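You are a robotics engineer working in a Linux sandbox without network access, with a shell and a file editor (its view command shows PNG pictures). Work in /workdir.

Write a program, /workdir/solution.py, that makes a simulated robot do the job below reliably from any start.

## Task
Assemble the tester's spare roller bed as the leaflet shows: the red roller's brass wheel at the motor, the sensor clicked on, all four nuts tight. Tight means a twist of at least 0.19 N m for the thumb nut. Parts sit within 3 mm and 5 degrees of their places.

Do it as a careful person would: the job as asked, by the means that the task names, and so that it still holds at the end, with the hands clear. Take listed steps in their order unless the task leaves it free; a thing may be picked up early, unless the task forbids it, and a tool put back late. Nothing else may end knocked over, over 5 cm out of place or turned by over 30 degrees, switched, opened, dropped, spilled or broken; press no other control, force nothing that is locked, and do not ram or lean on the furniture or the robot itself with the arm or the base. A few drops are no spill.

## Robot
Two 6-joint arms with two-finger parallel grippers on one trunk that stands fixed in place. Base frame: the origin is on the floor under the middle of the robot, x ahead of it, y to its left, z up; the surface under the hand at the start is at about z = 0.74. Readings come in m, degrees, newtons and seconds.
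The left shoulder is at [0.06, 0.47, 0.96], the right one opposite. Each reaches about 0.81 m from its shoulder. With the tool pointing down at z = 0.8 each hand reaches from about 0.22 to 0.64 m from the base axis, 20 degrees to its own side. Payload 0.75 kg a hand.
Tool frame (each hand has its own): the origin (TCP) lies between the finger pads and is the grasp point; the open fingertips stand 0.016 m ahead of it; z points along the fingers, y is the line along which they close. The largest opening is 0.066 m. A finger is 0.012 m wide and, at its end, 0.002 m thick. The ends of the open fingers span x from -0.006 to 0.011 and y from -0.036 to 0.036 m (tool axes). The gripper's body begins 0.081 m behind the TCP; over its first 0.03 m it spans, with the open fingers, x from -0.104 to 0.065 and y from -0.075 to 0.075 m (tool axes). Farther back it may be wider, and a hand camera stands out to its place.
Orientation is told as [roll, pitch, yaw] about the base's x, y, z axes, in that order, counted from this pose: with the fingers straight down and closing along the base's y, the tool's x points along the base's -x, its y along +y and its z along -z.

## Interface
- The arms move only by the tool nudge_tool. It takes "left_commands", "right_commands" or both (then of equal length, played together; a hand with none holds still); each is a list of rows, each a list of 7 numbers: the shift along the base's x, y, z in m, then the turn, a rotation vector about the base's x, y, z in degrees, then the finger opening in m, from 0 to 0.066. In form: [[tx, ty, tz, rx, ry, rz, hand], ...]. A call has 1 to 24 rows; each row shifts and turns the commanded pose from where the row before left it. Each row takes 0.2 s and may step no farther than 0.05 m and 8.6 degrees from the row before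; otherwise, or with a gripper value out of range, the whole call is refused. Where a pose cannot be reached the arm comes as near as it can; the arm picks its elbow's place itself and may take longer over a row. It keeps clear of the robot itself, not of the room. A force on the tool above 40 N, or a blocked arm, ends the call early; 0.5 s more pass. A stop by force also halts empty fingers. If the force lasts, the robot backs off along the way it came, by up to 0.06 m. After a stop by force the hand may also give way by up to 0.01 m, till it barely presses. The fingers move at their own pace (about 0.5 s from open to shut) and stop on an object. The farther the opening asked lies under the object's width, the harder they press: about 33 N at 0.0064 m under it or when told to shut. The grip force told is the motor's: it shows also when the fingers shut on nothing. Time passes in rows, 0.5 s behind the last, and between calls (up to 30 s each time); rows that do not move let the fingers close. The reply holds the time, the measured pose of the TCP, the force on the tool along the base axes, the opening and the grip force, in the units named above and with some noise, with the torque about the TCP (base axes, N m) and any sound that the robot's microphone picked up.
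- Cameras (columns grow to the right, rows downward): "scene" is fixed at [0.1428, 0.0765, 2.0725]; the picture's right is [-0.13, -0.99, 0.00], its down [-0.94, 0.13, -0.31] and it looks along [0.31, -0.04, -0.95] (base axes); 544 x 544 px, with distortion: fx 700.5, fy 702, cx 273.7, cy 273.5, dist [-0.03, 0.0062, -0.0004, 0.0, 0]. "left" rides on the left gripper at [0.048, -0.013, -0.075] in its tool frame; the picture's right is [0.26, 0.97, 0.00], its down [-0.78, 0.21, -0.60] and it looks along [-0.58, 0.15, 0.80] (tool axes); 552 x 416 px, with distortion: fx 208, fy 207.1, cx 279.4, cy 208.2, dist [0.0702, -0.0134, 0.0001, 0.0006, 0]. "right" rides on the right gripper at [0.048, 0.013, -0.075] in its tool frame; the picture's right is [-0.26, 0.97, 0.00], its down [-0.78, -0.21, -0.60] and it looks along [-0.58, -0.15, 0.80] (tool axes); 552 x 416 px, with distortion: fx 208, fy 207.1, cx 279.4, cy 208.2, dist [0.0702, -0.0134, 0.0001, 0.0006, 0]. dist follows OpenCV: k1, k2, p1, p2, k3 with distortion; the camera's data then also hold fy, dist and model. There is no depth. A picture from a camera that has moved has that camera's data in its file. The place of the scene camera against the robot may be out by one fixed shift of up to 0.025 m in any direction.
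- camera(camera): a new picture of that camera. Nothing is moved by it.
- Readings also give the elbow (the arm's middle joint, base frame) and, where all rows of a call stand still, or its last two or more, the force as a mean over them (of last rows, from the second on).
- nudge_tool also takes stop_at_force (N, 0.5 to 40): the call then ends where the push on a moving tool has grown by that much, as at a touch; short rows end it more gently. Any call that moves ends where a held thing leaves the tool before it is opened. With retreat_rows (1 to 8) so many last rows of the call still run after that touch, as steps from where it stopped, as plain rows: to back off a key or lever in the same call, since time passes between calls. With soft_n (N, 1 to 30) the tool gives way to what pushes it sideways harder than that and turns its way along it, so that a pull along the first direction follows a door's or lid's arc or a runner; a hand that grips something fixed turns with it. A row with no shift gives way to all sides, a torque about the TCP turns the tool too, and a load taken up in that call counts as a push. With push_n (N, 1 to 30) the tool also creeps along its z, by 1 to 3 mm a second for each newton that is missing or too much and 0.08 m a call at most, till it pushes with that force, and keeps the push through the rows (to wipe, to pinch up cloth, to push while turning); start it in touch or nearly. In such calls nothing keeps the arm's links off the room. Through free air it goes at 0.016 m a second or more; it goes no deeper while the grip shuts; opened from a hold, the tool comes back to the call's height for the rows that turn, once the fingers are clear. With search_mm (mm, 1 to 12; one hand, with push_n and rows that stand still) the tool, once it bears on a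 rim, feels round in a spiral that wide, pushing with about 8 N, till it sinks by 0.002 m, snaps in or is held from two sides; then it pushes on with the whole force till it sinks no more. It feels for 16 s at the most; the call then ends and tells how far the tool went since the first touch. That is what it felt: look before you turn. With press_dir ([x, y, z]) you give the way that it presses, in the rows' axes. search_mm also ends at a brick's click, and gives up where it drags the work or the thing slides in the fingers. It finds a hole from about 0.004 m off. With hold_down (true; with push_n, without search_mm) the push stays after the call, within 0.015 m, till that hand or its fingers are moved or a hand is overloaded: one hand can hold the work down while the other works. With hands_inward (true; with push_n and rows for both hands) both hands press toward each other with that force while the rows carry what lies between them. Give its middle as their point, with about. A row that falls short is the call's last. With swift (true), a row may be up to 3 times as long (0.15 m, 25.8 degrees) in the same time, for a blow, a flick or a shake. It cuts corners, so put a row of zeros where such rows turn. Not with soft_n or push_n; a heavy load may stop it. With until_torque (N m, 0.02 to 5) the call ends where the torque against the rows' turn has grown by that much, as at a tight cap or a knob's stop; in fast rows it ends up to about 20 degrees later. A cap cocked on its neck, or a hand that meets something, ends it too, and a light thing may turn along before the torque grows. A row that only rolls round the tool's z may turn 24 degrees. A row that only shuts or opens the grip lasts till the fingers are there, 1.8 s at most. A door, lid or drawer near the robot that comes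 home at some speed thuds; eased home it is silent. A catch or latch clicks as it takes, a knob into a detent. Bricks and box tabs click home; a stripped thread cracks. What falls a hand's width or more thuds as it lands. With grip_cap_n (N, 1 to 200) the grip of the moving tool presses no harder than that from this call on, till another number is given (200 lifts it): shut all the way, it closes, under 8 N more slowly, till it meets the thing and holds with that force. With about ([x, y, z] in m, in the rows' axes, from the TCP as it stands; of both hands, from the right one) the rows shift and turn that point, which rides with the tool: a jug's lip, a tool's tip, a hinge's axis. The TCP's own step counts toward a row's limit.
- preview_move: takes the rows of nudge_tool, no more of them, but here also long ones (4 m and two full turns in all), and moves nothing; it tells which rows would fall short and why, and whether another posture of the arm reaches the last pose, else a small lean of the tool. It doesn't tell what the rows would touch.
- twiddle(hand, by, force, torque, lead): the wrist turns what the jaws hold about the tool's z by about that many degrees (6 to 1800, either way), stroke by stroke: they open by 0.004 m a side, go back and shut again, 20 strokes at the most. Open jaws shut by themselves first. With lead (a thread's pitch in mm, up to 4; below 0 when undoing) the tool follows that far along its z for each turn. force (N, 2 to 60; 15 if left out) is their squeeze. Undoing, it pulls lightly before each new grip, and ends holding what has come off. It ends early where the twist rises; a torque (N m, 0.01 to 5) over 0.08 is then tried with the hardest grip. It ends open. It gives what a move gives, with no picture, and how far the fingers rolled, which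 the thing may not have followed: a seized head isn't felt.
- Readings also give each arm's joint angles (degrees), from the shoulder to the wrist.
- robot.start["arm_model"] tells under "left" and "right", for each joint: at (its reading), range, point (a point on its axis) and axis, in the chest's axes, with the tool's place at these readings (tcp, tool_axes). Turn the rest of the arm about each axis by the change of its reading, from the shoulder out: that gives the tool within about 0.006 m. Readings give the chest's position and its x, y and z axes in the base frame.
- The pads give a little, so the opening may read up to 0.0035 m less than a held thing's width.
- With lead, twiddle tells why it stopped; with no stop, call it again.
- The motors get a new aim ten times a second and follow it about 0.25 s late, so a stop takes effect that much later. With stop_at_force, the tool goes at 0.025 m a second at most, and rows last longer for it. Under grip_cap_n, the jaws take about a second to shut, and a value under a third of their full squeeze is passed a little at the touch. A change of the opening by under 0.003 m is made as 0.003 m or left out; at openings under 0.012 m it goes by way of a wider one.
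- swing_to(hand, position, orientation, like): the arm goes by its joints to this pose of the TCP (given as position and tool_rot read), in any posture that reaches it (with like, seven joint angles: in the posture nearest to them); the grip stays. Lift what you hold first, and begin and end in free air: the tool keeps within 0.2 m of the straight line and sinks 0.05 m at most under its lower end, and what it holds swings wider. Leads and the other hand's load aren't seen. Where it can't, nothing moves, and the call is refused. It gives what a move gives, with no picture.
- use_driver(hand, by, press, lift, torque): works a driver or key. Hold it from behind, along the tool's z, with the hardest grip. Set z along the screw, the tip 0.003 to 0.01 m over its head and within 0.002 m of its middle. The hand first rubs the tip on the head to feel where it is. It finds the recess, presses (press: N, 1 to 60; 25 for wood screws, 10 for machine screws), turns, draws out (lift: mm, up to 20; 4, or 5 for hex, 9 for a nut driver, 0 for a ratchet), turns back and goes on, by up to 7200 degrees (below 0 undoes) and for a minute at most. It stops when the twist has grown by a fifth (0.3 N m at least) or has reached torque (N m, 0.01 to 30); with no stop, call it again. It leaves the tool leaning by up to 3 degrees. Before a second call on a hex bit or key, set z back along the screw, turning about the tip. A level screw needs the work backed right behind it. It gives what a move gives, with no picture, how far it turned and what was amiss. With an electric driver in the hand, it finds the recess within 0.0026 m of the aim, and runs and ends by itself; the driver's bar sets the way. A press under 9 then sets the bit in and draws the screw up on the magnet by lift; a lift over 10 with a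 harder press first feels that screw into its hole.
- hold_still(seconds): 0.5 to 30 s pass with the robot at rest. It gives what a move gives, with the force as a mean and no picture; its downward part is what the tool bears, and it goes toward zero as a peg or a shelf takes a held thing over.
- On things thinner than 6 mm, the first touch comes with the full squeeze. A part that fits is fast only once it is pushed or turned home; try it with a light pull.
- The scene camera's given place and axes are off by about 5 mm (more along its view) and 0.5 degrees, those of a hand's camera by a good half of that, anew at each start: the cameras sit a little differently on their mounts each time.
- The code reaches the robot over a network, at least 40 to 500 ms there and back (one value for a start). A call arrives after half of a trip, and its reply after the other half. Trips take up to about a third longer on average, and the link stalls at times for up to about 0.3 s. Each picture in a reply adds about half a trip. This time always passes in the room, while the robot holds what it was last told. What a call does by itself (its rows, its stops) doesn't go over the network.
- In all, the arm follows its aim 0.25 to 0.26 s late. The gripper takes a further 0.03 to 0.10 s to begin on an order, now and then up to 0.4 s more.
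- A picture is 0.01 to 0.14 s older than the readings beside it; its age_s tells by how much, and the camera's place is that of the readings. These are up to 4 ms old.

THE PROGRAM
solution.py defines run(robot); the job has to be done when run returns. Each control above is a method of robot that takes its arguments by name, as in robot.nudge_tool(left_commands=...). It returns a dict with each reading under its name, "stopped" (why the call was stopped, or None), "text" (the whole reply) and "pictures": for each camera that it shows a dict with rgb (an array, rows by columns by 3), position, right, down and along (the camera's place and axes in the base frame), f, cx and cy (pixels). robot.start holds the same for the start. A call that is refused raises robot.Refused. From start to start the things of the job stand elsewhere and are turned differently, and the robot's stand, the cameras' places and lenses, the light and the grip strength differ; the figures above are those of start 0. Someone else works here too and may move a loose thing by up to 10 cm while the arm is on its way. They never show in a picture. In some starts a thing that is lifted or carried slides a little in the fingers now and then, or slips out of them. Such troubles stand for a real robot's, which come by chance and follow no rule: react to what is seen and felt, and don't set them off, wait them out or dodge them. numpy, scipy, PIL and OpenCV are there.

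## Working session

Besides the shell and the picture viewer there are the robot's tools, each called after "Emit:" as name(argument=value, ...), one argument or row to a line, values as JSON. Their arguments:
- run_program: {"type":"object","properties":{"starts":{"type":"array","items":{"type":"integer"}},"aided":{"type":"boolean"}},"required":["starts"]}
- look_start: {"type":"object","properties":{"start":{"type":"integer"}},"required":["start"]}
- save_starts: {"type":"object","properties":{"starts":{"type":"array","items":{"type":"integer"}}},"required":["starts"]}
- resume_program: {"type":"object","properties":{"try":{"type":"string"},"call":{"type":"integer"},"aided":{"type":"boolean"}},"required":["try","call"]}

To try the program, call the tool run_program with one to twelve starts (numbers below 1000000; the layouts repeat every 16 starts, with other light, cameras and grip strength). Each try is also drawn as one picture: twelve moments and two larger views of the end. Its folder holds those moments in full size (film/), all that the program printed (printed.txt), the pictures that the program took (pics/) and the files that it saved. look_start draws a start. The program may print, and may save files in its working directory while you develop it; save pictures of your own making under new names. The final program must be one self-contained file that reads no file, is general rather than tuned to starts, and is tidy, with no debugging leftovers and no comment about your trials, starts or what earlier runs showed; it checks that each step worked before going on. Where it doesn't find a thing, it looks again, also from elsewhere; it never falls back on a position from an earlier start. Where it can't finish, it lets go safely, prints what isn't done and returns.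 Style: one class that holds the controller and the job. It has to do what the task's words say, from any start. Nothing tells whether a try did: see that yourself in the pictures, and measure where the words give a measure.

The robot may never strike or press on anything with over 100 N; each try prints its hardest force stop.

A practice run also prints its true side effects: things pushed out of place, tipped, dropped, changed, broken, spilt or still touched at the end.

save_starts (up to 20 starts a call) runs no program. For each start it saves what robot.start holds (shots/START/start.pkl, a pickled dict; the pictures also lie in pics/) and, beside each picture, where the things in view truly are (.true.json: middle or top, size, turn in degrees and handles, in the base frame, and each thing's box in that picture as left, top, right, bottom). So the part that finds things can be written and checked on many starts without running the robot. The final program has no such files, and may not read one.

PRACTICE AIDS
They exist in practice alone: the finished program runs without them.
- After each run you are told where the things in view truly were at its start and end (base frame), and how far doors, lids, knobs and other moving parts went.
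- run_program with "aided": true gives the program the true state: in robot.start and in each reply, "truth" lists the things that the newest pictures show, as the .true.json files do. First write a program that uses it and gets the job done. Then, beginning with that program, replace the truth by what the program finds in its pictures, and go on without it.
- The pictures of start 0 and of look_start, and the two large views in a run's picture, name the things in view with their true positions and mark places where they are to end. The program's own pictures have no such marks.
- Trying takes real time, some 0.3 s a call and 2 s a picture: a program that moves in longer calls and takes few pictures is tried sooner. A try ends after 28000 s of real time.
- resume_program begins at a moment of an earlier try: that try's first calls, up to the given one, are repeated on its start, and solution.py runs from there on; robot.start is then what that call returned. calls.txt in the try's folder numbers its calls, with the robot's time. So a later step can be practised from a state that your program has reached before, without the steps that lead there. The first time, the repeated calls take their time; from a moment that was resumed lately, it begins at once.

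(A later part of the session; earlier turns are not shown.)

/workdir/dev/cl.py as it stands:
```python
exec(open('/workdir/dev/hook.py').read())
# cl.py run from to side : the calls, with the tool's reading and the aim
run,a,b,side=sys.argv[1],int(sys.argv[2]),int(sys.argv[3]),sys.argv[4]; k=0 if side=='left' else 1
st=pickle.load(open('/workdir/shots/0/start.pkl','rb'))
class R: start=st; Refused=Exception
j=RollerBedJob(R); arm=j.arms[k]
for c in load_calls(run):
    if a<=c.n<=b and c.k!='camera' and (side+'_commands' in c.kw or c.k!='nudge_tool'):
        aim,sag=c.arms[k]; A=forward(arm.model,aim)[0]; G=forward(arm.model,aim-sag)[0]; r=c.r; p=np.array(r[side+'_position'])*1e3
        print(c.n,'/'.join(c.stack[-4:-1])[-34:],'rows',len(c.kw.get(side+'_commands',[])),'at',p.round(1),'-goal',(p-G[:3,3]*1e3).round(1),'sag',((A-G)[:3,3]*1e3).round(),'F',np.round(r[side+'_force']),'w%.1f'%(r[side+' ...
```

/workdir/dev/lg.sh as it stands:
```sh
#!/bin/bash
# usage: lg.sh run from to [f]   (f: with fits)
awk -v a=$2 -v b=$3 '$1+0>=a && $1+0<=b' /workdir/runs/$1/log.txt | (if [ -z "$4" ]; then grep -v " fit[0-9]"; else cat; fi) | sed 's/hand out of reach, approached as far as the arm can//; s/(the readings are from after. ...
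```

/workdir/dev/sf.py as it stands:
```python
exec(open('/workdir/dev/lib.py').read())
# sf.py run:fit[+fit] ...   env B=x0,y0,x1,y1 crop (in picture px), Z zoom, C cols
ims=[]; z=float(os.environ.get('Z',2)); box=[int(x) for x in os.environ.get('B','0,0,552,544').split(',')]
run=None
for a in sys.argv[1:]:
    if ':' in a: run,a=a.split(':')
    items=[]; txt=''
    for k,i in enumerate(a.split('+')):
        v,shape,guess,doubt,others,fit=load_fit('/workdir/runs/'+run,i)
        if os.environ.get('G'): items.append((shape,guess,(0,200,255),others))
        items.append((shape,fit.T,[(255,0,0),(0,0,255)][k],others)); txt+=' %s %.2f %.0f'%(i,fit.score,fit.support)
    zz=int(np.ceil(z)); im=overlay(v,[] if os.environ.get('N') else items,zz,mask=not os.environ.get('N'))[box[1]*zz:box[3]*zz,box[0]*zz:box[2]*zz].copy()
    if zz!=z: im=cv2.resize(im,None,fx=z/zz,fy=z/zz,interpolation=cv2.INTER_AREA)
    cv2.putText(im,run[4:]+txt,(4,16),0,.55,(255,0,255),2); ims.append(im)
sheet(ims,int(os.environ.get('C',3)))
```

View /workdir/start0/pics/000_scene.png

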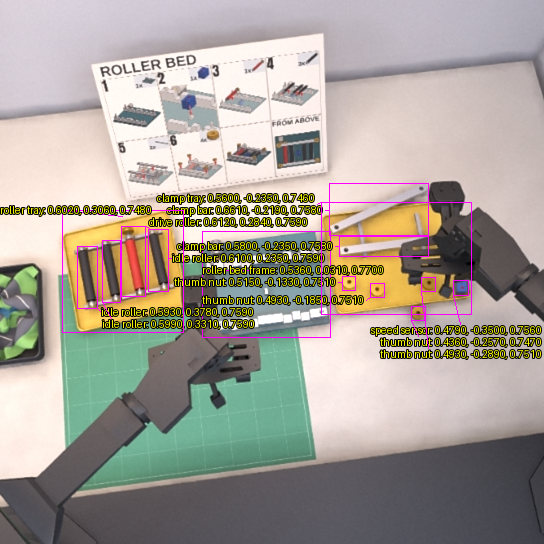

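```bash
cd /workdir; dev/lg.sh 037_start31 0 2000 | grep -v "run_nut\|wring" | head -120; cat runs/037_start31/printed.txt | tail -5; ls runs/037_start31
```

```text
0 calibrate ====
7 find_frame -> [ 0.46 -0.07 1.5 ]
22 find_frame -> [ 0.49 -0.05 1.5 ]
23 spot_parts -> scene ssor(532 -442 1.70) rler(567 205 1.50) iler(574 253 1.46) iler(581 300 1.43) iler(561 157 1.40) cbar(588 -335 1.64) cbar(675 -228 1.32) tnut(362 -364 1.93) tnut(499 -2
23 bring_frame_near ==== t52
23 best_spot -> [ 0.49 -0.05 1.5 ] [0.33 0. 1.57] 161.2
42 find_frame -> [0.33 0.01 1.62]
42 best_spot -> [0.33 0.01 1.62] [0.33 0. 1.57] 2.2
42 bring_frame_near -> [0.33 0.01 1.62] unhandy 5.8
42 fit_part ==== sensor [0. 0.] t100
45 pick right [ 532.63 -439.77 767.72] tilt 1 lean 24 roll -1 yaw 25
52 pick -> 0.0191 [-0. 1.07 -1.2 0.07 -0.11 0.09]
63 lower -> False [ 0.85 2.93 7.57 0.81 -0.51 0.08] lean 24 roll 0 yaw -177 [-3.1, -6.7, 6.6]
69 lower -> False [ 1.39 2.95 7.47 0.49 -0.74 0.25] lean 24 roll 0 yaw -177 [-4.7, -10.5, 8.4]
74 lower -> False [ 1.56 1.89 7.64 0.61 -0.69 0.11] lean 24 roll 0 yaw -177 [-0.1, -1.1, 10.0]
79 lower -> True [ 2.44 0.35 0.95 0.17 -0.38 -0.02] lean 24 roll 0 yaw -177 [0.3, -2.3, 2.6]
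80 TEXT right : row 2 (row 2: the arm would meet the robot's body; short by 0.007 m and 1.0 degrees)
83 TEXT right : row 3 (row 3: the arm would meet the robot's body; short by 0.012 m and 2.0 degrees)
86 holds_fast -> False
92 lower -> False [ 2.44 3.71 7.42 0.29 -0.76 0.49] lean 23 roll -0 yaw -178 [-1.1, -1.0, 9.9]
100 lower -> True [ 1.46 -0.57 0.97 -0.22 -0.19 -0.11] lean 23 roll -0 yaw -178 [-4.2, -8.3, 4.8]
101 TEXT right : row 3 (row 3: the arm would meet the robot's body; short by 0.013 m and 2.0 degrees)
104 TEXT right : row 4 (row 4: the arm would meet the robot's body; short by 0.018 m and 3.0 degrees)
107 holds_fast -> False
112 lower -> False [ 0.92 2.75 7.28 0.51 -0.72 0.29] lean 21 roll -0 yaw -178 [0.3, -1.6, 5.0]
119 lower -> False [ 1.46 3.12 7.08 0.47 -0.68 0.43] lean 22 roll -0 yaw -178 [-4.5, -10.3, 7.7]
127 lower -> True [ 0.84 1.31 3.27 0.28 -0.23 0.02] lean 24 roll -0 yaw -177 [-1.9, -6.0, 0.9]
128 TEXT right : row 3 (row 3: the arm would meet the robot's body; short by 0.011 m and 2.0 degrees)
131 TEXT right : row 4 (row 4: the arm would meet the robot's body; short by 0.019 m and 3.0 degrees)
134 holds_fast -> False
142 lower -> True [ 1.66 -0.68 0.68 0.04 -0.1 0.06] lean 21 roll -0 yaw -178 [-2.3, -5.7, -0.1]
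143 TEXT right : row 3 (row 3: the arm would meet the robot's body; short by 0.006 m and 1.0 degrees)
146 TEXT right : row 4 (row 4: the arm would meet the robot's body; short by 0.01 m and 2.0 degrees)
149 holds_fast -> False
150 SETBACK in fit_part : the sensor won't go on
150 recover t266
153 free_place -> [ 0.29 -0.2 0.77] lean 21 roll -0 yaw -1
162 find_frame -> [ 0.33 -0. 1.62]
163 spot_parts -> scene ssor(278 -199 1.81) rler(565 205 1.50) iler(572 252 1.44) iler(559 157 1.42) iler(579 300 1.40) cbar(587 -335 1.61) cbar(673 -228 1.31) tnut(362 -364 1.92) tnut(498 -
163 fit_part ==== sensor [0. 0.] t294
166 pick right [ 280.13 -199.66 761.39] tilt 1 lean 1 roll -0 yaw 1
172 pick -> 0.0193 [-0. 0.41 0.4 -0.08 0.03 -0.03]
181 lower -> True [ 0.51 -0.24 0.29 0.15 -0.12 -0.15] lean 1 roll 0 yaw 3 [-6.2, -9.7, 1.5]
182 TEXT heard: snap
185 fit_part ==== red roller [-67. 0.] t334
189 pick left [566.55 204.18 757.79] tilt 0 lean 0 roll 0 yaw -8
198 pick -> 0.0191 [-0. -0.16 1.86 0.11 -0.05 0.19]
199 check_wheel -> [63.86 45.91]
206 lower -> True [-0.5 -0.19 0.06 0.11 -0.02 -0.17] lean 12 roll 12 yaw -177 [-6.4, 10.2, -1.1]
207 looks_seated -> True
210 fit_part ==== idle roller [-33. 0.] t384
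214 pick left [573.41 251.73 756.95] tilt 0 lean 0 roll 0 yaw -8
221 pick -> 0.0191 [ 0. -0.04 -0.26 -0.08 0.03 -0.12]
231 lower -> True [ 1.01 -0.61 -0.15 -0.24 -0.19 -0.13] lean 4 roll -4 yaw 3 [-3.9, 4.8, -1.4]
232 looks_seated -> True
235 fit_part ==== idle roller [33. 0.] t431
238 pick left [560.5 156.93 756.44] tilt 1 lean 7 roll 0 yaw -8
244 pick -> 0.0191 [-0. 0.45 0.88 -0.01 0.14 0.05]
251 lower -> True [-0.08 0.13 -0.48 -0.18 -0.15 -0.14] lean 6 roll 0 yaw 3 [0.4, -1.3, 1.5]
252 looks_seated -> True
255 fit_part ==== idle roller [67. 0.] t464
258 pick left [580.3 299.37 756.5 ] tilt 0 lean 0 roll 0 yaw -8
264 pick -> 0.0191 [ 0. -0.47 -0.41 -0.05 -0.07 0.01]
271 lower -> True [ 0.14 -0.32 -0.23 0.12 0.19 0. ] lean 1 roll -0 yaw 3 [-2.6, 2.2, 2.2]
272 looks_seated -> True
275 fit_part ==== clamp bar [ 0. 61.] t498
279 pick right [ 586.5 -332.86 763.68] tilt 0 lean 0 roll -0 yaw 90
287 pick -> 0.0153 [ 0.34 0. 0.6 -0.01 -0.04 0.04]
297 lower -> True [ 0.2 0.25 -1.12 0.23 -0.05 0.04] lean 1 roll -0 yaw 93 [-3.1, -7.1, -0.6]
298 lower -> True [ 0.36 -0.31 -1.75 -0.06 -0.05 0.06] lean 1 roll -0 yaw 93 [-0.6, -1.0, -1.3]
299 looks_seated -> True
302 fit_part ==== clamp bar [ 0. -61.] t547
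305 pick right [ 674.31 -227.42 749.12] tilt 90 lean 30 roll -18 yaw 96
314 pick -> 0.0143 [-0.07 1.94 -0.63 0.34 -0.26 0.32]
314 free_place -> [ 0.31 -0.31 0.76] lean 39 roll 32 yaw -134
325 spot_parts -> scene cbar(672 -218 1.16) tnut(361 -363 1.91) tnut(523 -293 1.63) tnut(506 -249 1.21)
329 pick right [ 665.05 -214.33 756.12] tilt 90 lean 24 roll -24 yaw 103
335 pick -> 0.0115 [ 0.31 1.89 -0.84 0.55 0.08 0.03]
335 free_place -> [ 0.32 -0.19 0.76] lean 25 roll 25 yaw 0
344 spot_parts -> scene cbar(314 -170 1.84) tnut(361 -363 1.91) tnut(521 -294 1.67) tnut(510 -328 1.16)
347 pick right [ 314.93 -171.34 745.08] tilt 90 lean 2 roll -0 yaw -0
354 pick -> 0.0113 [ 0.29 -1.34 0. -0. 0.22 0.12]
354 free_place -> [ 0.32 -0.43 0.76] lean 50 roll 50 yaw 0
362 spot_parts -> scene cbar(323 -433 1.51) tnut(361 -363 1.92) tnut(521 -294 1.67) tnut(510 -328 1.15) tnut(504 -249 1.15)
365 pick right [ 323.34 -437.13 747.54] tilt 2 lean 2 roll -0 yaw -1
374 pick -> 0.0153 [-0.18 0. -0.19 0.09 0.02 0.49]
383 lower -> False [ 0.6 1.59 8.52 0.94 -0.45 -0.05] lean 1 roll -0 yaw 93 [-5.9, -8.1, 4.1]
389 lower -> False [ 1.75 1.41 8.08 0.75 -0.51 0.06] lean 1 roll -0 yaw 93 [8.2, 11.8, 5.9]
397 lower -> False [ 2.16 2.39 8.24 0.89 -0.64 -0.03] lean 2 roll -0 yaw 93 [2.9, 2.6, 9.1]
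405 lower -> True [ 0.65 0.7 -1.22 -0.02 -0.12 0.12] lean 2 roll -0 yaw 93 [-5.4, -6.2, -1.2]
406 lower -> True [ 0.12 -0.11 -2.37 0.18 0.09 0.08] lean 2 roll -0 yaw 93 [0.9, 2.2, -1.8]
407 looks_seated -> True
410 fit_part ==== thumb nut [-98. -61.] t766
413 pick right [ 363.18 -364.87 754.05] tilt 0 lean 0 roll 0 yaw 15
419 pick -> 0.0244 [-0.45 -0.12 -0.74 -0.13 -0.17 -0.07]
426 lower -> True [ 0.57 -0.09 0.29 0.01 -0.16 -0.03] lean 1 roll 0 yaw 48 [-2.3, -2.5, 3.2]
428 holds_fast -> True
431 screw_down ==== t804
530 screw_down -> turned 2106
530 fit_part ==== thumb nut [-98. 61.] t990
534 pick right [ 521.86 -293.44 759.12] tilt 0 lean 0 roll -0 yaw 44
540 pick -> 0.0233 [-0.16 -0.58 0.7 0.11 -0.14 -0.03]
548 lower -> True [ 0.24 -0.83 0.67 -0.22 0.06 -0.08] lean 0 roll -0 yaw 63 [-2.4, -6.4, 6.5]
550 holds_fast -> True
553 screw_down ==== t1034
630 screw_down -> turned 2119
630 fit_part ==== thumb nut [ 98. -61.] t1181
633 SETBACK in sight_part : the thumb nut isn't where it was seen
633 recover t1191
637 find_frame -> [ 0.34 -0. 1.62]
638 spot_parts -> scene
638 fit_part ==== thumb nut [ 98. -61.] t1197
639 spot_parts -> scene
641 spot_parts -> right
643 spot_parts -> right tnut(515 -260 1.25)
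645 SETBACK in sight_part : the thumb nut isn't where it was seen
645 recover t1214
649 find_frame -> [ 0.34 -0. 1.62]
650 spot_parts -> scene
650 fit_part ==== thumb nut [ 98. -61.] t1220
Stopped: no thumb nut was found. Not done: thumb nut, thumb nut
calls.pkl
calls.txt
ck_150.pkl
ck_163.pkl
ck_185.pkl
ck_210.pkl
ck_23.pkl
ck_235.pkl
ck_255.pkl
ck_275.pkl
ck_302.pkl
ck_410.pkl
ck_42.pkl
ck_431.pkl
ck_530.pkl
ck_553.pkl
ck_630.pkl
ck_633.pkl
ck_638.pkl
ck_645.pkl
ck_650.pkl
ck_666.pkl
ck_671.pkl
ck_698.pkl
ck_703.pkl
ck_729.pkl
ck_734.pkl
ck_760.pkl
ck_765.pkl
ck_791.pkl
ck_796.pkl
ck_822.pkl
ck_827.pkl
ck_853.pkl
film
film.png
fits
log.txt
pics
printed.txt
solution.py
times.txt
```

```bash
cd /workdir; dev/lg.sh 037_start26 0 2000 | grep -v "run_nut\|wring" | head -120; cat dev/lib.py
```

```text
0 calibrate ====
7 find_frame -> [ 0.58 -0.08 0.3 ]
22 find_frame -> [ 0.58 -0.07 0.3 ]
23 spot_parts -> scene ssor(375 -419 1.65) rler(542 186 1.52) iler(539 138 1.46) iler(545 234 1.43) iler(547 282 1.43) cbar(578 -445 1.66) cbar(673 -344 1.28) tnut(471 -410 1.45) tnut(581 15
23 bring_frame_near ==== t50
23 best_spot -> [ 0.58 -0.07 0.3 ] [ 0.35 -0.02 0. ] 542.2
48 find_frame -> [ 0.36 -0.04 -0.07]
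48 best_spot -> [ 0.36 -0.04 -0.07] [ 0.35 -0.02 0. ] 23.9
55 SETBACK in take_frame : the frame isn't where it was seen
55 recover t122
62 find_frame -> [ 0.36 -0.04 -0.07]
63 spot_parts -> scene ssor(374 -419 1.65) rler(540 187 1.50) iler(538 139 1.46) iler(545 284 1.43) iler(543 235 1.42) cbar(577 -445 1.66) cbar(672 -343 1.26) tnut(494 -283 1.57) tnut(469 -4
63 bring_frame_near ==== t137
63 best_spot -> [ 0.36 -0.04 -0.07] [ 0.35 -0.02 -0. ] 24.3
85 find_frame -> [ 0.35 -0.02 -0.1 ]
85 best_spot -> [ 0.35 -0.02 -0.1 ] [ 0.35 -0.02 0. ] 14.8
107 find_frame -> [ 0.35 -0.02 -0.1 ]
107 best_spot -> [ 0.35 -0.02 -0.1 ] [ 0.35 -0.02 -0. ] 14.3
130 find_frame -> [ 0.35 -0.02 -0.1 ]
130 bring_frame_near -> [ 0.35 -0.02 -0.1 ] unhandy 33.3
130 fit_part ==== sensor [0. 0.] t274
133 pick right [ 378.67 -421.71 760.64] tilt 1 lean 1 roll -1 yaw -28
140 pick -> 0.0193 [ 0. -1.11 0.98 -0.2 0.13 -0.1 ]
152 lower -> True [ 0.8 -0.28 0.82 0.04 -0.02 -0.08] lean 1 roll -0 yaw 84 [-5.1, -8.9, 0.2]
153 TEXT heard: snap
156 fit_part ==== red roller [-67. 0.] t316
160 pick left [540.75 185.74 757.61] tilt 0 lean 0 roll 0 yaw -3
166 pick -> 0.0191 [0. 0.85 1.11 0.18 0.11 0.34]
167 check_wheel -> [62.6 48.47]
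175 lower -> True [-0.36 -0.85 -0.09 -0.21 -0.06 -0.1 ] lean 4 roll 4 yaw 84 [-1.0, 0.9, 2.2]
176 looks_seated -> True
179 fit_part ==== idle roller [-33. 0.] t357
182 pick left [539.02 138.05 756.04] tilt 1 lean 7 roll 0 yaw -3
191 pick -> 0.0191 [ 0. -0.17 0.21 -0.2 0.12 -0.09]
201 lower -> True [-0.38 -0.21 0.02 -0.17 -0.15 -0.29] lean 7 roll 0 yaw -96 [-0.4, 1.1, 4.2]
202 looks_seated -> True
205 fit_part ==== idle roller [33. 0.] t399
208 pick left [546.09 281.9 754.74] tilt 0 lean 6 roll 0 yaw -3
217 pick -> 0.0191 [ 0. -0.61 1.17 -0.09 0.08 0.12]
224 lower -> True [ 0.15 0.84 -0.57 0.04 0.12 0.02] lean 8 roll 4 yaw -96 [-0.1, 0.2, 2.1]
225 looks_seated -> True
228 fit_part ==== idle roller [67. 0.] t440
232 pick left [543.66 234.88 755.32] tilt 1 lean 7 roll 0 yaw -3
238 pick -> 0.0191 [-0. 0.01 0.42 -0.13 0.13 0.05]
247 lower -> False [-0.07 -1.14 5.23 -0.12 -0.07 0.07] lean 14 roll 12 yaw -98 [-11.9, 16.3, 5.7]
255 lower -> True [ 0.02 0.42 0.09 0.09 0.02 -0.02] lean 14 roll 12 yaw -98 [-5.6, 7.1, 2.8]
256 looks_seated -> True
259 fit_part ==== clamp bar [ 0. 61.] t492
263 pick right [ 579.04 -445.91 762.99] tilt 0 lean 0 roll -0 yaw -88
269 pick -> 0.0151 [-0.41 0. -1.23 0.41 0.04 -0.16]
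279 lower -> True [-0.26 0.19 0.21 -0.03 -0.1 0.07] lean 0 roll 0 yaw -6 [-0.5, 0.2, 0.4]
280 lower -> True [ 0.19 0.52 -2.39 0.17 -0.13 0.04] lean 0 roll 0 yaw -6 [8.3, 14.3, 2.8]
281 looks_seated -> True
284 fit_part ==== clamp bar [ 0. -61.] t536
287 pick right [ 672.97 -344.79 758.71] tilt 3 lean 18 roll 18 yaw -72
290 SETBACK in sight_part : the clamp bar isn't where it was seen
290 recover t546
294 find_frame -> [ 0.35 -0.02 -0.1 ]
295 spot_parts -> scene tnut(495 -284 1.57) tnut(518 -232 1.56) tnut(470 -411 1.39)
295 fit_part ==== clamp bar [ 0. -61.] t553
296 spot_parts -> scene tnut(495 -284 1.57) tnut(518 -232 1.56) tnut(470 -411 1.39)
298 spot_parts -> right tnut(495 -284 1.57) tnut(518 -232 1.56) tnut(470 -411 1.39)
300 spot_parts -> right tnut(495 -284 1.57) tnut(518 -232 1.56) tnut(470 -411 1.39)
302 spot_parts -> right tnut(495 -284 1.57) tnut(518 -232 1.56) tnut(470 -411 1.39)
304 spot_parts -> right tnut(495 -284 1.57) tnut(518 -232 1.56) tnut(470 -411 1.39)
306 spot_parts -> right tnut(495 -284 1.57) tnut(518 -232 1.56) tnut(470 -411 1.39)
308 spot_parts -> right tnut(495 -284 1.57) tnut(518 -232 1.56) tnut(470 -411 1.39)
311 spot_parts -> left tnut(495 -284 1.57) tnut(518 -232 1.56) tnut(470 -411 1.39)
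313 spot_parts -> left tnut(495 -284 1.57) tnut(518 -232 1.56) tnut(470 -411 1.39)
315 spot_parts -> left tnut(495 -284 1.57) tnut(518 -232 1.56) tnut(470 -411 1.39)
317 spot_parts -> left tnut(495 -284 1.57) tnut(518 -232 1.56) tnut(470 -411 1.39)
319 spot_parts -> left tnut(495 -284 1.57) tnut(518 -232 1.56) tnut(470 -411 1.39)
321 spot_parts -> left tnut(495 -284 1.57) tnut(518 -232 1.56) tnut(470 -411 1.39)
321 SETBACK in find : no clamp bar was found
321 recover t610
325 find_frame -> [ 0.35 -0.02 -0.1 ]
326 spot_parts -> scene tnut(518 -232 1.57) tnut(495 -284 1.57) tnut(470 -411 1.37)
326 fit_part ==== clamp bar [ 0. -61.] t616
327 spot_parts -> scene tnut(518 -232 1.57) tnut(495 -284 1.57) tnut(470 -411 1.37)
329 spot_parts -> right tnut(518 -232 1.57) tnut(495 -284 1.57) tnut(470 -411 1.37)
331 spot_parts -> right tnut(518 -232 1.57) tnut(495 -284 1.57) tnut(470 -411 1.37)
333 spot_parts -> right tnut(518 -232 1.57) tnut(495 -284 1.57) tnut(470 -411 1.37)
335 spot_parts -> right tnut(518 -232 1.57) tnut(495 -284 1.57) tnut(470 -411 1.37)
337 spot_parts -> right tnut(518 -232 1.57) tnut(495 -284 1.57) tnut(470 -411 1.37)
339 spot_parts -> right tnut(518 -232 1.57) tnut(495 -284 1.57) tnut(470 -411 1.37)
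342 spot_parts -> left tnut(518 -232 1.57) tnut(495 -284 1.57) tnut(470 -411 1.37)
344 spot_parts -> left tnut(518 -232 1.57) tnut(495 -284 1.57) tnut(470 -411 1.37)
346 spot_parts -> left tnut(518 -232 1.57) tnut(495 -284 1.57) tnut(470 -411 1.37)
348 spot_parts -> left tnut(518 -232 1.57) tnut(495 -284 1.57) tnut(470 -411 1.37)
350 spot_parts -> left tnut(518 -232 1.57) tnut(495 -284 1.57) tnut(470 -411 1.37)
352 spot_parts -> left tnut(518 -232 1.57) tnut(495 -284 1.57) tnut(470 -411 1.37)
352 SETBACK in find : no clamp bar was found
352 recover t675
356 find_frame -> [ 0.35 -0.02 -0.1 ]
357 spot_parts -> scene tnut(495 -284 1.57) tnut(518 -232 1.56) tnut(470 -411 1.36)
357 fit_part ==== clamp bar [ 0. -61.] t681
358 spot_parts -> scene tnut(495 -284 1.57) tnut(518 -232 1.56) tnut(470 -411 1.36)
360 spot_parts -> right tnut(495 -284 1.57) tnut(518 -232 1.56) tnut(470 -411 1.36)
362 spot_parts -> right tnut(495 -284 1.57) tnut(518 -232 1.56) tnut(470 -411 1.36)
364 spot_parts -> right tnut(495 -284 1.57) tnut(518 -232 1.56) tnut(470 -411 1.36)
366 spot_parts -> right tnut(495 -284 1.57) tnut(518 -232 1.56) tnut(470 -411 1.36)
368 spot_parts -> right tnut(495 -284 1.57) tnut(518 -232 1.56) tnut(470 -411 1.36)
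370 spot_parts -> right tnut(495 -284 1.57) tnut(518 -232 1.56) tnut(470 -411 1.36)
373 spot_parts -> left tnut(495 -284 1.57) tnut(518 -232 1.56) tnut(470 -411 1.36)
375 spot_parts -> left tnut(495 -284 1.57) tnut(518 -232 1.56) tnut(470 -411 1.36)
377 spot_parts -> left tnut(495 -284 1.57) tnut(518 -232 1.56) tnut(470 -411 1.36)
379 spot_parts -> left tnut(495 -284 1.57) tnut(518 -232 1.56) tnut(470 -411 1.36)
381 spot_parts -> left tnut(495 -284 1.57) tnut(518 -232 1.56) tnut(470 -411 1.36)
383 spot_parts -> left tnut(495 -284 1.57) tnut(518 -232 1.56) tnut(470 -411 1.36)
383 SETBACK in find : no clamp bar was found
383 recover t738
387 find_frame -> [ 0.35 -0.02 -0.1 ]
388 spot_parts -> scene tnut(495 -284 1.57) tnut(518 -232 1.57) tnut(470 -411 1.38)
388 fit_part ==== clamp bar [ 0. -61.] t744
389 spot_parts -> scene tnut(495 -284 1.57) tnut(518 -232 1.57) tnut(470 -411 1.38)
391 spot_parts -> right tnut(495 -284 1.57) tnut(518 -232 1.57) tnut(470 -411 1.38)
393 spot_parts -> right tnut(495 -284 1.57) tnut(518 -232 1.57) tnut(470 -411 1.38)
395 spot_parts -> right tnut(495 -284 1.57) tnut(518 -232 1.57) tnut(470 -411 1.38)
397 spot_parts -> right tnut(495 -284 1.57) tnut(518 -232 1.57) tnut(470 -411 1.38)
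399 spot_parts -> right tnut(495 -284 1.57) tnut(518 -232 1.57) tnut(470 -411 1.38)
import glob,pickle,json,time,sys,os
from PIL import Image
SOURCE=''.join(open(_f).read() for _f in sorted(glob.glob('/workdir/src/[a-z]_*.py')))
import linecache; linecache.cache['all.py']=(len(SOURCE),None,SOURCE.splitlines(True),'all.py')
exec(compile(SOURCE,'all.py','exec'))
np.set_printoptions(precision=2,suppress=True,linewidth=200)
def mmdeg(x): return np.r_[np.asarray(x[:3])*1e3,np.degrees(x[3:])]
def overlay(view,items,scale=2,mask=True,gamma=0.75):
    im=(np.clip(view.rgb/230,0,1)**gamma*255).astype(np.uint8)
    im=cv2.resize(im,None,fx=scale,fy=scale,interpolation=cv2.INTER_CUBIC)
    if mask:
        m=cv2.resize(view.free.astype(np.uint8),None,fx=scale,fy=scale,interpolation=cv2.INTER_NEAREST)
        im[cv2.morphologyEx(m,cv2.MORPH_GRADIENT,np.ones((2,2),np.uint8))>0]=(255,255,0)
    for it in items:
        shape,T,col=it[:3]; others=it[3] if len(it)>3 else ()
        for p in in_picture(view,T,*visible_edges(shape,T,others))[1]:
            cv2.circle(im,tuple(np.rint(((p+.5)*scale-.5)*16).astype(int)),int(8*scale),col,-1,cv2.LINE_AA,4)
    return im
def sheet(ims,cols,out='/workdir/pics/a.png'):
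    ims=list(ims); h=max(i.shape[0] for i in ims); w=max(i.shape[1] for i in ims)
    ims=[np.pad(i,((0,h-i.shape[0]),(0,w-i.shape[1]),(0,0))) for i in ims]
    while len(ims)%cols: ims.append(np.zeros_like(ims[0]))
    Image.fromarray(np.vstack([np.hstack(ims[i:i+cols]) for i in range(0,len(ims),cols)])).save(out)
def load_picture(path):
    d=json.load(open(path[:-4]+'.json')); d['rgb']=np.array(Image.open(path).convert('RGB')); return d
KINDS={'speed sensor':SENSOR,'drive roller':DRIVE_ROLLER,'idle roller':IDLE_ROLLER,'clamp bar':BAR,'thumb nut':NUT,'roller bed frame':FRAME}
for _k in KINDS.values(): _k.shape.name=_k.name
def load_fit(run,i):
    d,shape,guess,doubt,others,fit=pickle.load(open('%s/fits/%03d.pkl'%(run,int(i)),'rb')); v=Record(**d); v.arm=None
    v.rgb=cv2.imdecode(v.rgb,1); v.free=cv2.imdecode(v.free,0)>0; v.image=cv2.GaussianBlur(np.sqrt(v.rgb.astype(np.float32)/255+0.02),(0,0),0.6)
    sh=lambda n:[k.shape for k in KINDS.values() if k.name==n][0] if isinstance(n,str) else n
    if hasattr(shape,'placed'): shape=joined([(sh(n),T) for n,T in shape.placed])
    return v,sh(shape),guess,doubt,[(sh(s),T) for s,T in others],fit
import re
def start_truth(n):
    d=json.load(open(glob.glob('/workdir/shots/%d/pics/*scene*.true.json'%(n%16))[0])); return d if isinstance(d,list) else d['things']
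def fit_lines(run):
    for l in open('/workdir/runs/%s/log.txt'%run):
        m=re.match(r'(\d+) +fit(\d+) (.*) score',l)
        yield (int(m[1]),int(m[2]),m[3],l) if m else (None,None,None,l)
```

```bash
cd /workdir; dev/lg.sh 037_start31 300 345 f | cut -c1-150;  dev/lg.sh 037_start31 630 670 f | cut -c1-150; dev/lg.sh 037_start26 284 292 f| cut -c1-150
```

```text
302 fit_part ==== clamp bar [ 0. -61.] t547
304 fit100 clamp bar score 0.38 sup 82 [ 0.29 -1.42 -1.64 0.01 0.19 -0.97]
304 fit101 clamp bar score 0.47 sup 103 [ 2.48 0.88 -0.06 -0.19 1.24 0.31]
305 pick right [ 674.31 -227.42 749.12] tilt 90 lean 30 roll -18 yaw 96
306 fit102 clamp bar score 0.49 sup 107 [-0.94 -0.53 -0.09 -0.14 0.08 0.09]
308 fit103 clamp bar score 0.45 sup 70 [-0.01 -0.72 0.43 -0.03 0.18 0.4 ]
314 pick -> 0.0143 [-0.07 1.94 -0.63 0.34 -0.26 0.32]
314 free_place -> [ 0.31 -0.31 0.76] lean 39 roll 32 yaw -134
325 spot_parts -> scene cbar(672 -218 1.16) tnut(361 -363 1.91) tnut(523 -293 1.63) tnut(506 -249 1.21)
328 fit104 clamp bar score 0.43 sup 94 [13.58 -1.04 -1.79 0.02 -2.64 -0.48]
328 fit105 clamp bar score 0.55 sup 115 [ 5.59 -6.12 2.09 0.45 0.5 -2.66]
329 pick right [ 665.05 -214.33 756.12] tilt 90 lean 24 roll -24 yaw 103
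330 fit106 clamp bar score 0.54 sup 114 [ 0.17 -1.88 0.93 0.45 -0.05 -0.01]
332 fit107 clamp bar score 0.42 sup 64 [-0.04 -1.69 1.04 0.52 0.02 -0.09]
335 pick -> 0.0115 [ 0.31 1.89 -0.84 0.55 0.08 0.03]
335 free_place -> [ 0.32 -0.19 0.76] lean 25 roll 25 yaw 0
344 spot_parts -> scene cbar(314 -170 1.84) tnut(361 -363 1.91) tnut(521 -294 1.67) tnut(510 -328 1.16)
630 screw_down -> turned 2119
630 fit_part ==== thumb nut [ 98. -61.] t1181
633 fit165 thumb nut score 0.37 sup 31 [-6.57 4.57 5.2 -0.3 0.13 -0. ]
633 SETBACK in sight_part : the thumb nut isn't where it was seen
633 recover t1191
637 fit166 frame score 0.75 sup 1489 [-0.89 0.43 0.08 0.12 0.11 -0. ]
637 find_frame -> [ 0.34 -0. 1.62]
638 spot_parts -> scene
638 fit_part ==== thumb nut [ 98. -61.] t1197
639 spot_parts -> scene
641 spot_parts -> right
643 spot_parts -> right tnut(515 -260 1.25)
645 fit167 thumb nut score 0.31 sup 27 [-2.97 3.6 0.63 0.09 -0.08 -0. ]
645 SETBACK in sight_part : the thumb nut isn't where it was seen
645 recover t1214
649 fit168 frame score 0.75 sup 1489 [-0.72 0.49 0.02 0.11 0.1 -0. ]
649 find_frame -> [ 0.34 -0. 1.62]
650 spot_parts -> scene
650 fit_part ==== thumb nut [ 98. -61.] t1220
651 spot_parts -> scene
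653 spot_parts -> right
655 spot_parts -> right
657 spot_parts -> right
659 spot_parts -> right
661 spot_parts -> right
663 spot_parts -> right tnut(660 301 1.18)
666 fit169 thumb nut score 0.19 sup 16 [ 1.67 -7.08 3.61 0.03 -0.01 -0. ]
666 SETBACK in sight_part : the thumb nut isn't where it was seen
666 recover t1256
670 fit170 frame score 0.75 sup 1489 [-0.61 0.56 -0.03 0.11 0.08 -0.01]
670 find_frame -> [ 0.34 -0. 1.62]
284 fit_part ==== clamp bar [ 0. -61.] t536
286 fit87 clamp bar score 0.68 sup 141 [-4.86 0.54 -0.89 -0.11 -2.72 -0.22]
286 fit88 clamp bar score 0.48 sup 99 [-4.16 1.57 2.58 -0.14 0.13 -1.1 ]
287 pick right [ 672.97 -344.79 758.71] tilt 3 lean 18 roll 18 yaw -72
288 fit89 clamp bar score 0.44 sup 91 [-0.61 -0.69 -1.4 0.09 0.56 -0.46]
290 fit90 clamp bar score 0.39 sup 62 [-0.14 -0.6 -1.4 0.11 1.08 -0.17]
290 SETBACK in sight_part : the clamp bar isn't where it was seen
290 recover t546
```

View /workdir/runs/037_start31/film.png

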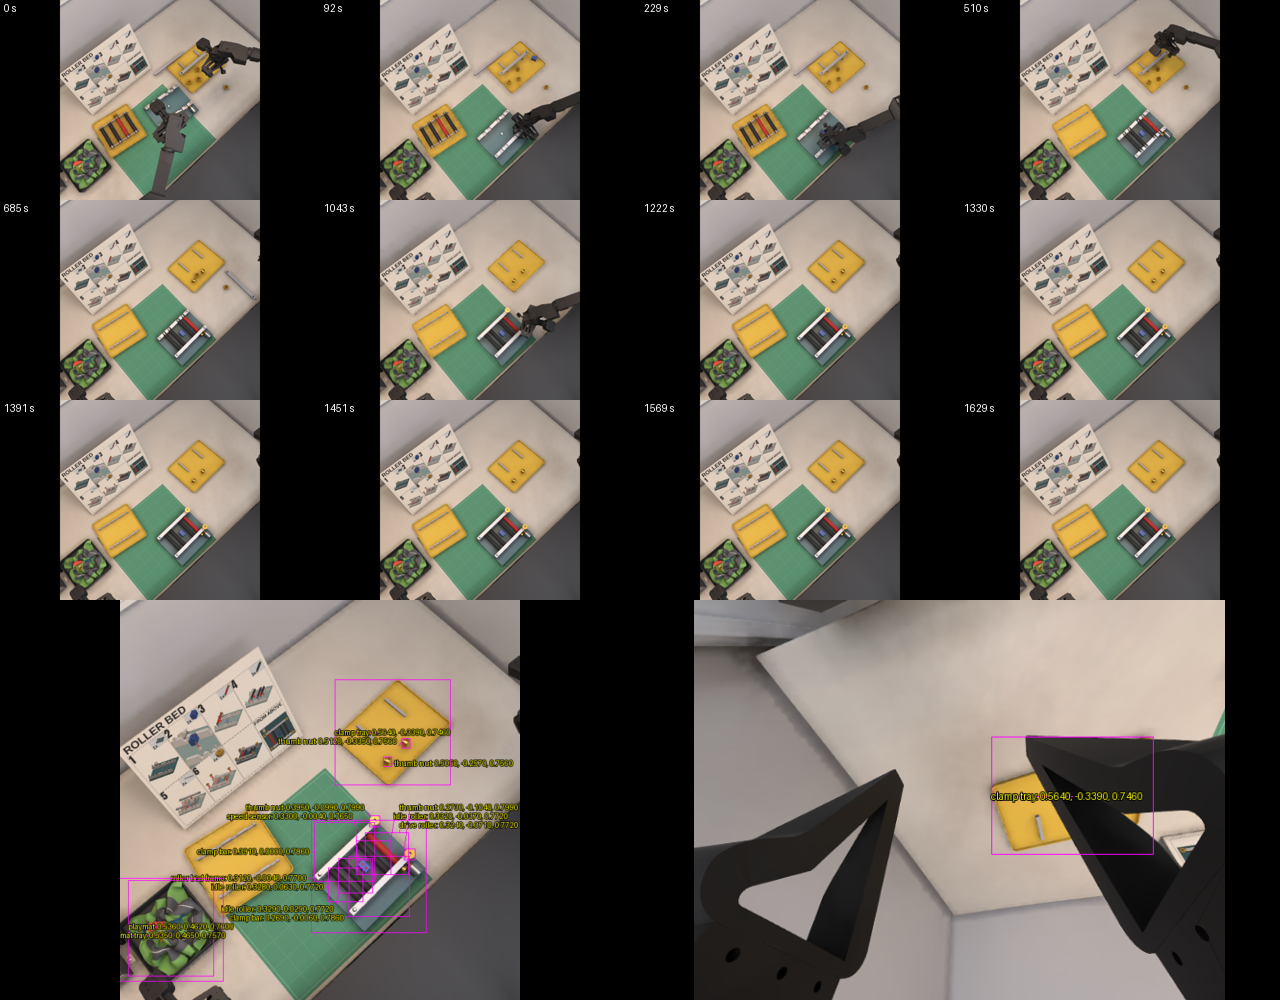

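```bash
cd /workdir; Z=1.2 C=3 python3 dev/sf.py 037_start31:101 103 107 165 167 037_start26:87 89 90; python3 dev/cl.py 037_start31 305 316 right; python3 dev/cl.py 037_start31 329 337 right
```

```text
305 hover/travel/move rows 8 at [ 645.1 -308.2  826.6] -goal [ 0.6 -0.9  1.6] sag [ 5.  0. 16.] F [-1. -1.  0.] w65.9 q [  8  47  67  29  49 -98]
307 fit_part/pick/move rows 6 at [ 664.1 -250.1  792.7] -goal [0.6 0.9 2.2] sag [ 5.  2. 16.] F [-9. -2.  0.] w29.0 q [ 14  57  54  26  49 -90]
309 fit_part/pick/move rows 6 at [ 672.2 -240.1  767.3] -goal [-0.  -0.6  2.2] sag [ 5.  2. 16.] F [-14.  -4.   3.] w29.2 q [ 15  63  48  25  49 -87]
310 pick/settle/move rows 4 at [ 672.2 -239.9  767.6] -goal [-0.  -0.4  2.5] sag [ 5.  2. 15.] F [-14.  -4.   3.] w29.0 q [ 15  63  47  24  49 -87]
311 pick/settle/move rows 4 at [ 673.4 -239.9  767.6] -goal [ 1.2 -0.4  2.5] sag [ 5.  2. 14.] F [-16.  -4.   3.] w29.0 q [ 15  63  47  24  49 -87]
312 pick/settle/move rows 4 at [ 673.5 -240.1  767.1] -goal [ 1.3 -0.6  2. ] sag [ 4.  2. 13.] F [-8. -2.  6.] w29.0 q [ 15  63  47  25  49 -87]
313 <lambda>/fit_part/pick rows 3 at [ 673.7 -239.5  767.9] -goal [0.9 0.2 2.1] sag [ 4.  3. 12.] F [-3. -0.  3.] w15.3 q [ 15  63  47  25  49 -88]
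314 fit_part/pick/move rows 6 at [ 667.9 -239.9  787.4] -goal [ -5.8  -0.4 -17.6] sag [ 3.  2. 12.] F [ 8.  1. -7.] w14.3 q [ 15  60  48  23  52 -86]
315 set_down/travel/move rows 24 at [ 350.2 -304.   863.2] -goal [43.7 13.7 73. ] sag [3. 6. 7.] F [ 6.  5. -5.] w0.0 q [  44   18  111  -26   71 -154]
316 set_down/travel/move rows 7 at [ 307.3 -313.4  792.4] -goal [0.8 4.3 2.2] sag [3. 6. 7.] F [ 1.  2. -0.] w0.0 q [  52   27  121  -34   63 -153]
329 hover/travel/move rows 6 at [ 633.  -281.7  827.7] -goal [ 0.5  0.3 -1.2] sag [ 4.  3. 13.] F [4. 1. 1.] w65.9 q [ 18  45  68   2  45 -84]
331 fit_part/pick/move rows 6 at [ 647.9 -225.1  795. ] -goal [-1.2  0.5 -0.9] sag [ 4.  3. 14.] F [-10.  -5.   0.] w29.8 q [ 23  56  54   0  49 -78]
333 fit_part/pick/move rows 5 at [ 659.  -222.8  770.1] -goal [-0.5 -0.7 -0. ] sag [ 5.  3. 15.] F [-2. -0.  1.] w29.8 q [ 22  62  47   0  51 -78]
334 <lambda>/fit_part/pick rows 3 at [ 661.8 -222.   773.5] -goal [2.4 0.4 3.4] sag [ 5.  3. 15.] F [2. 0. 1.] w12.0 q [ 22  61  46   0  51 -78]
335 fit_part/pick/move rows 6 at [ 659.5 -221.5  801.1] -goal [-2.4  0.3 -8.9] sag [ 4.  3. 15.] F [-7. -2. -2.] w11.5 q [ 22  59  46   0  55 -78]
336 set_down/travel/move rows 24 at [ 317.4 -191.6  864.7] -goal [-0.6  0.7 73.4] sag [ 6.  5. 11.] F [ 7.  4. -5.] w11.5 q [ 36   8 125  38  37   9]
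337 set_down/travel/move rows 5 at [ 317.4 -189.2  794.4] -goal [-0.6  3.1  3.1] sag [ 6.  5. 11.] F [-0.  0. -1.] w11.5 q [ 36  20 127  53  28  -8]
```

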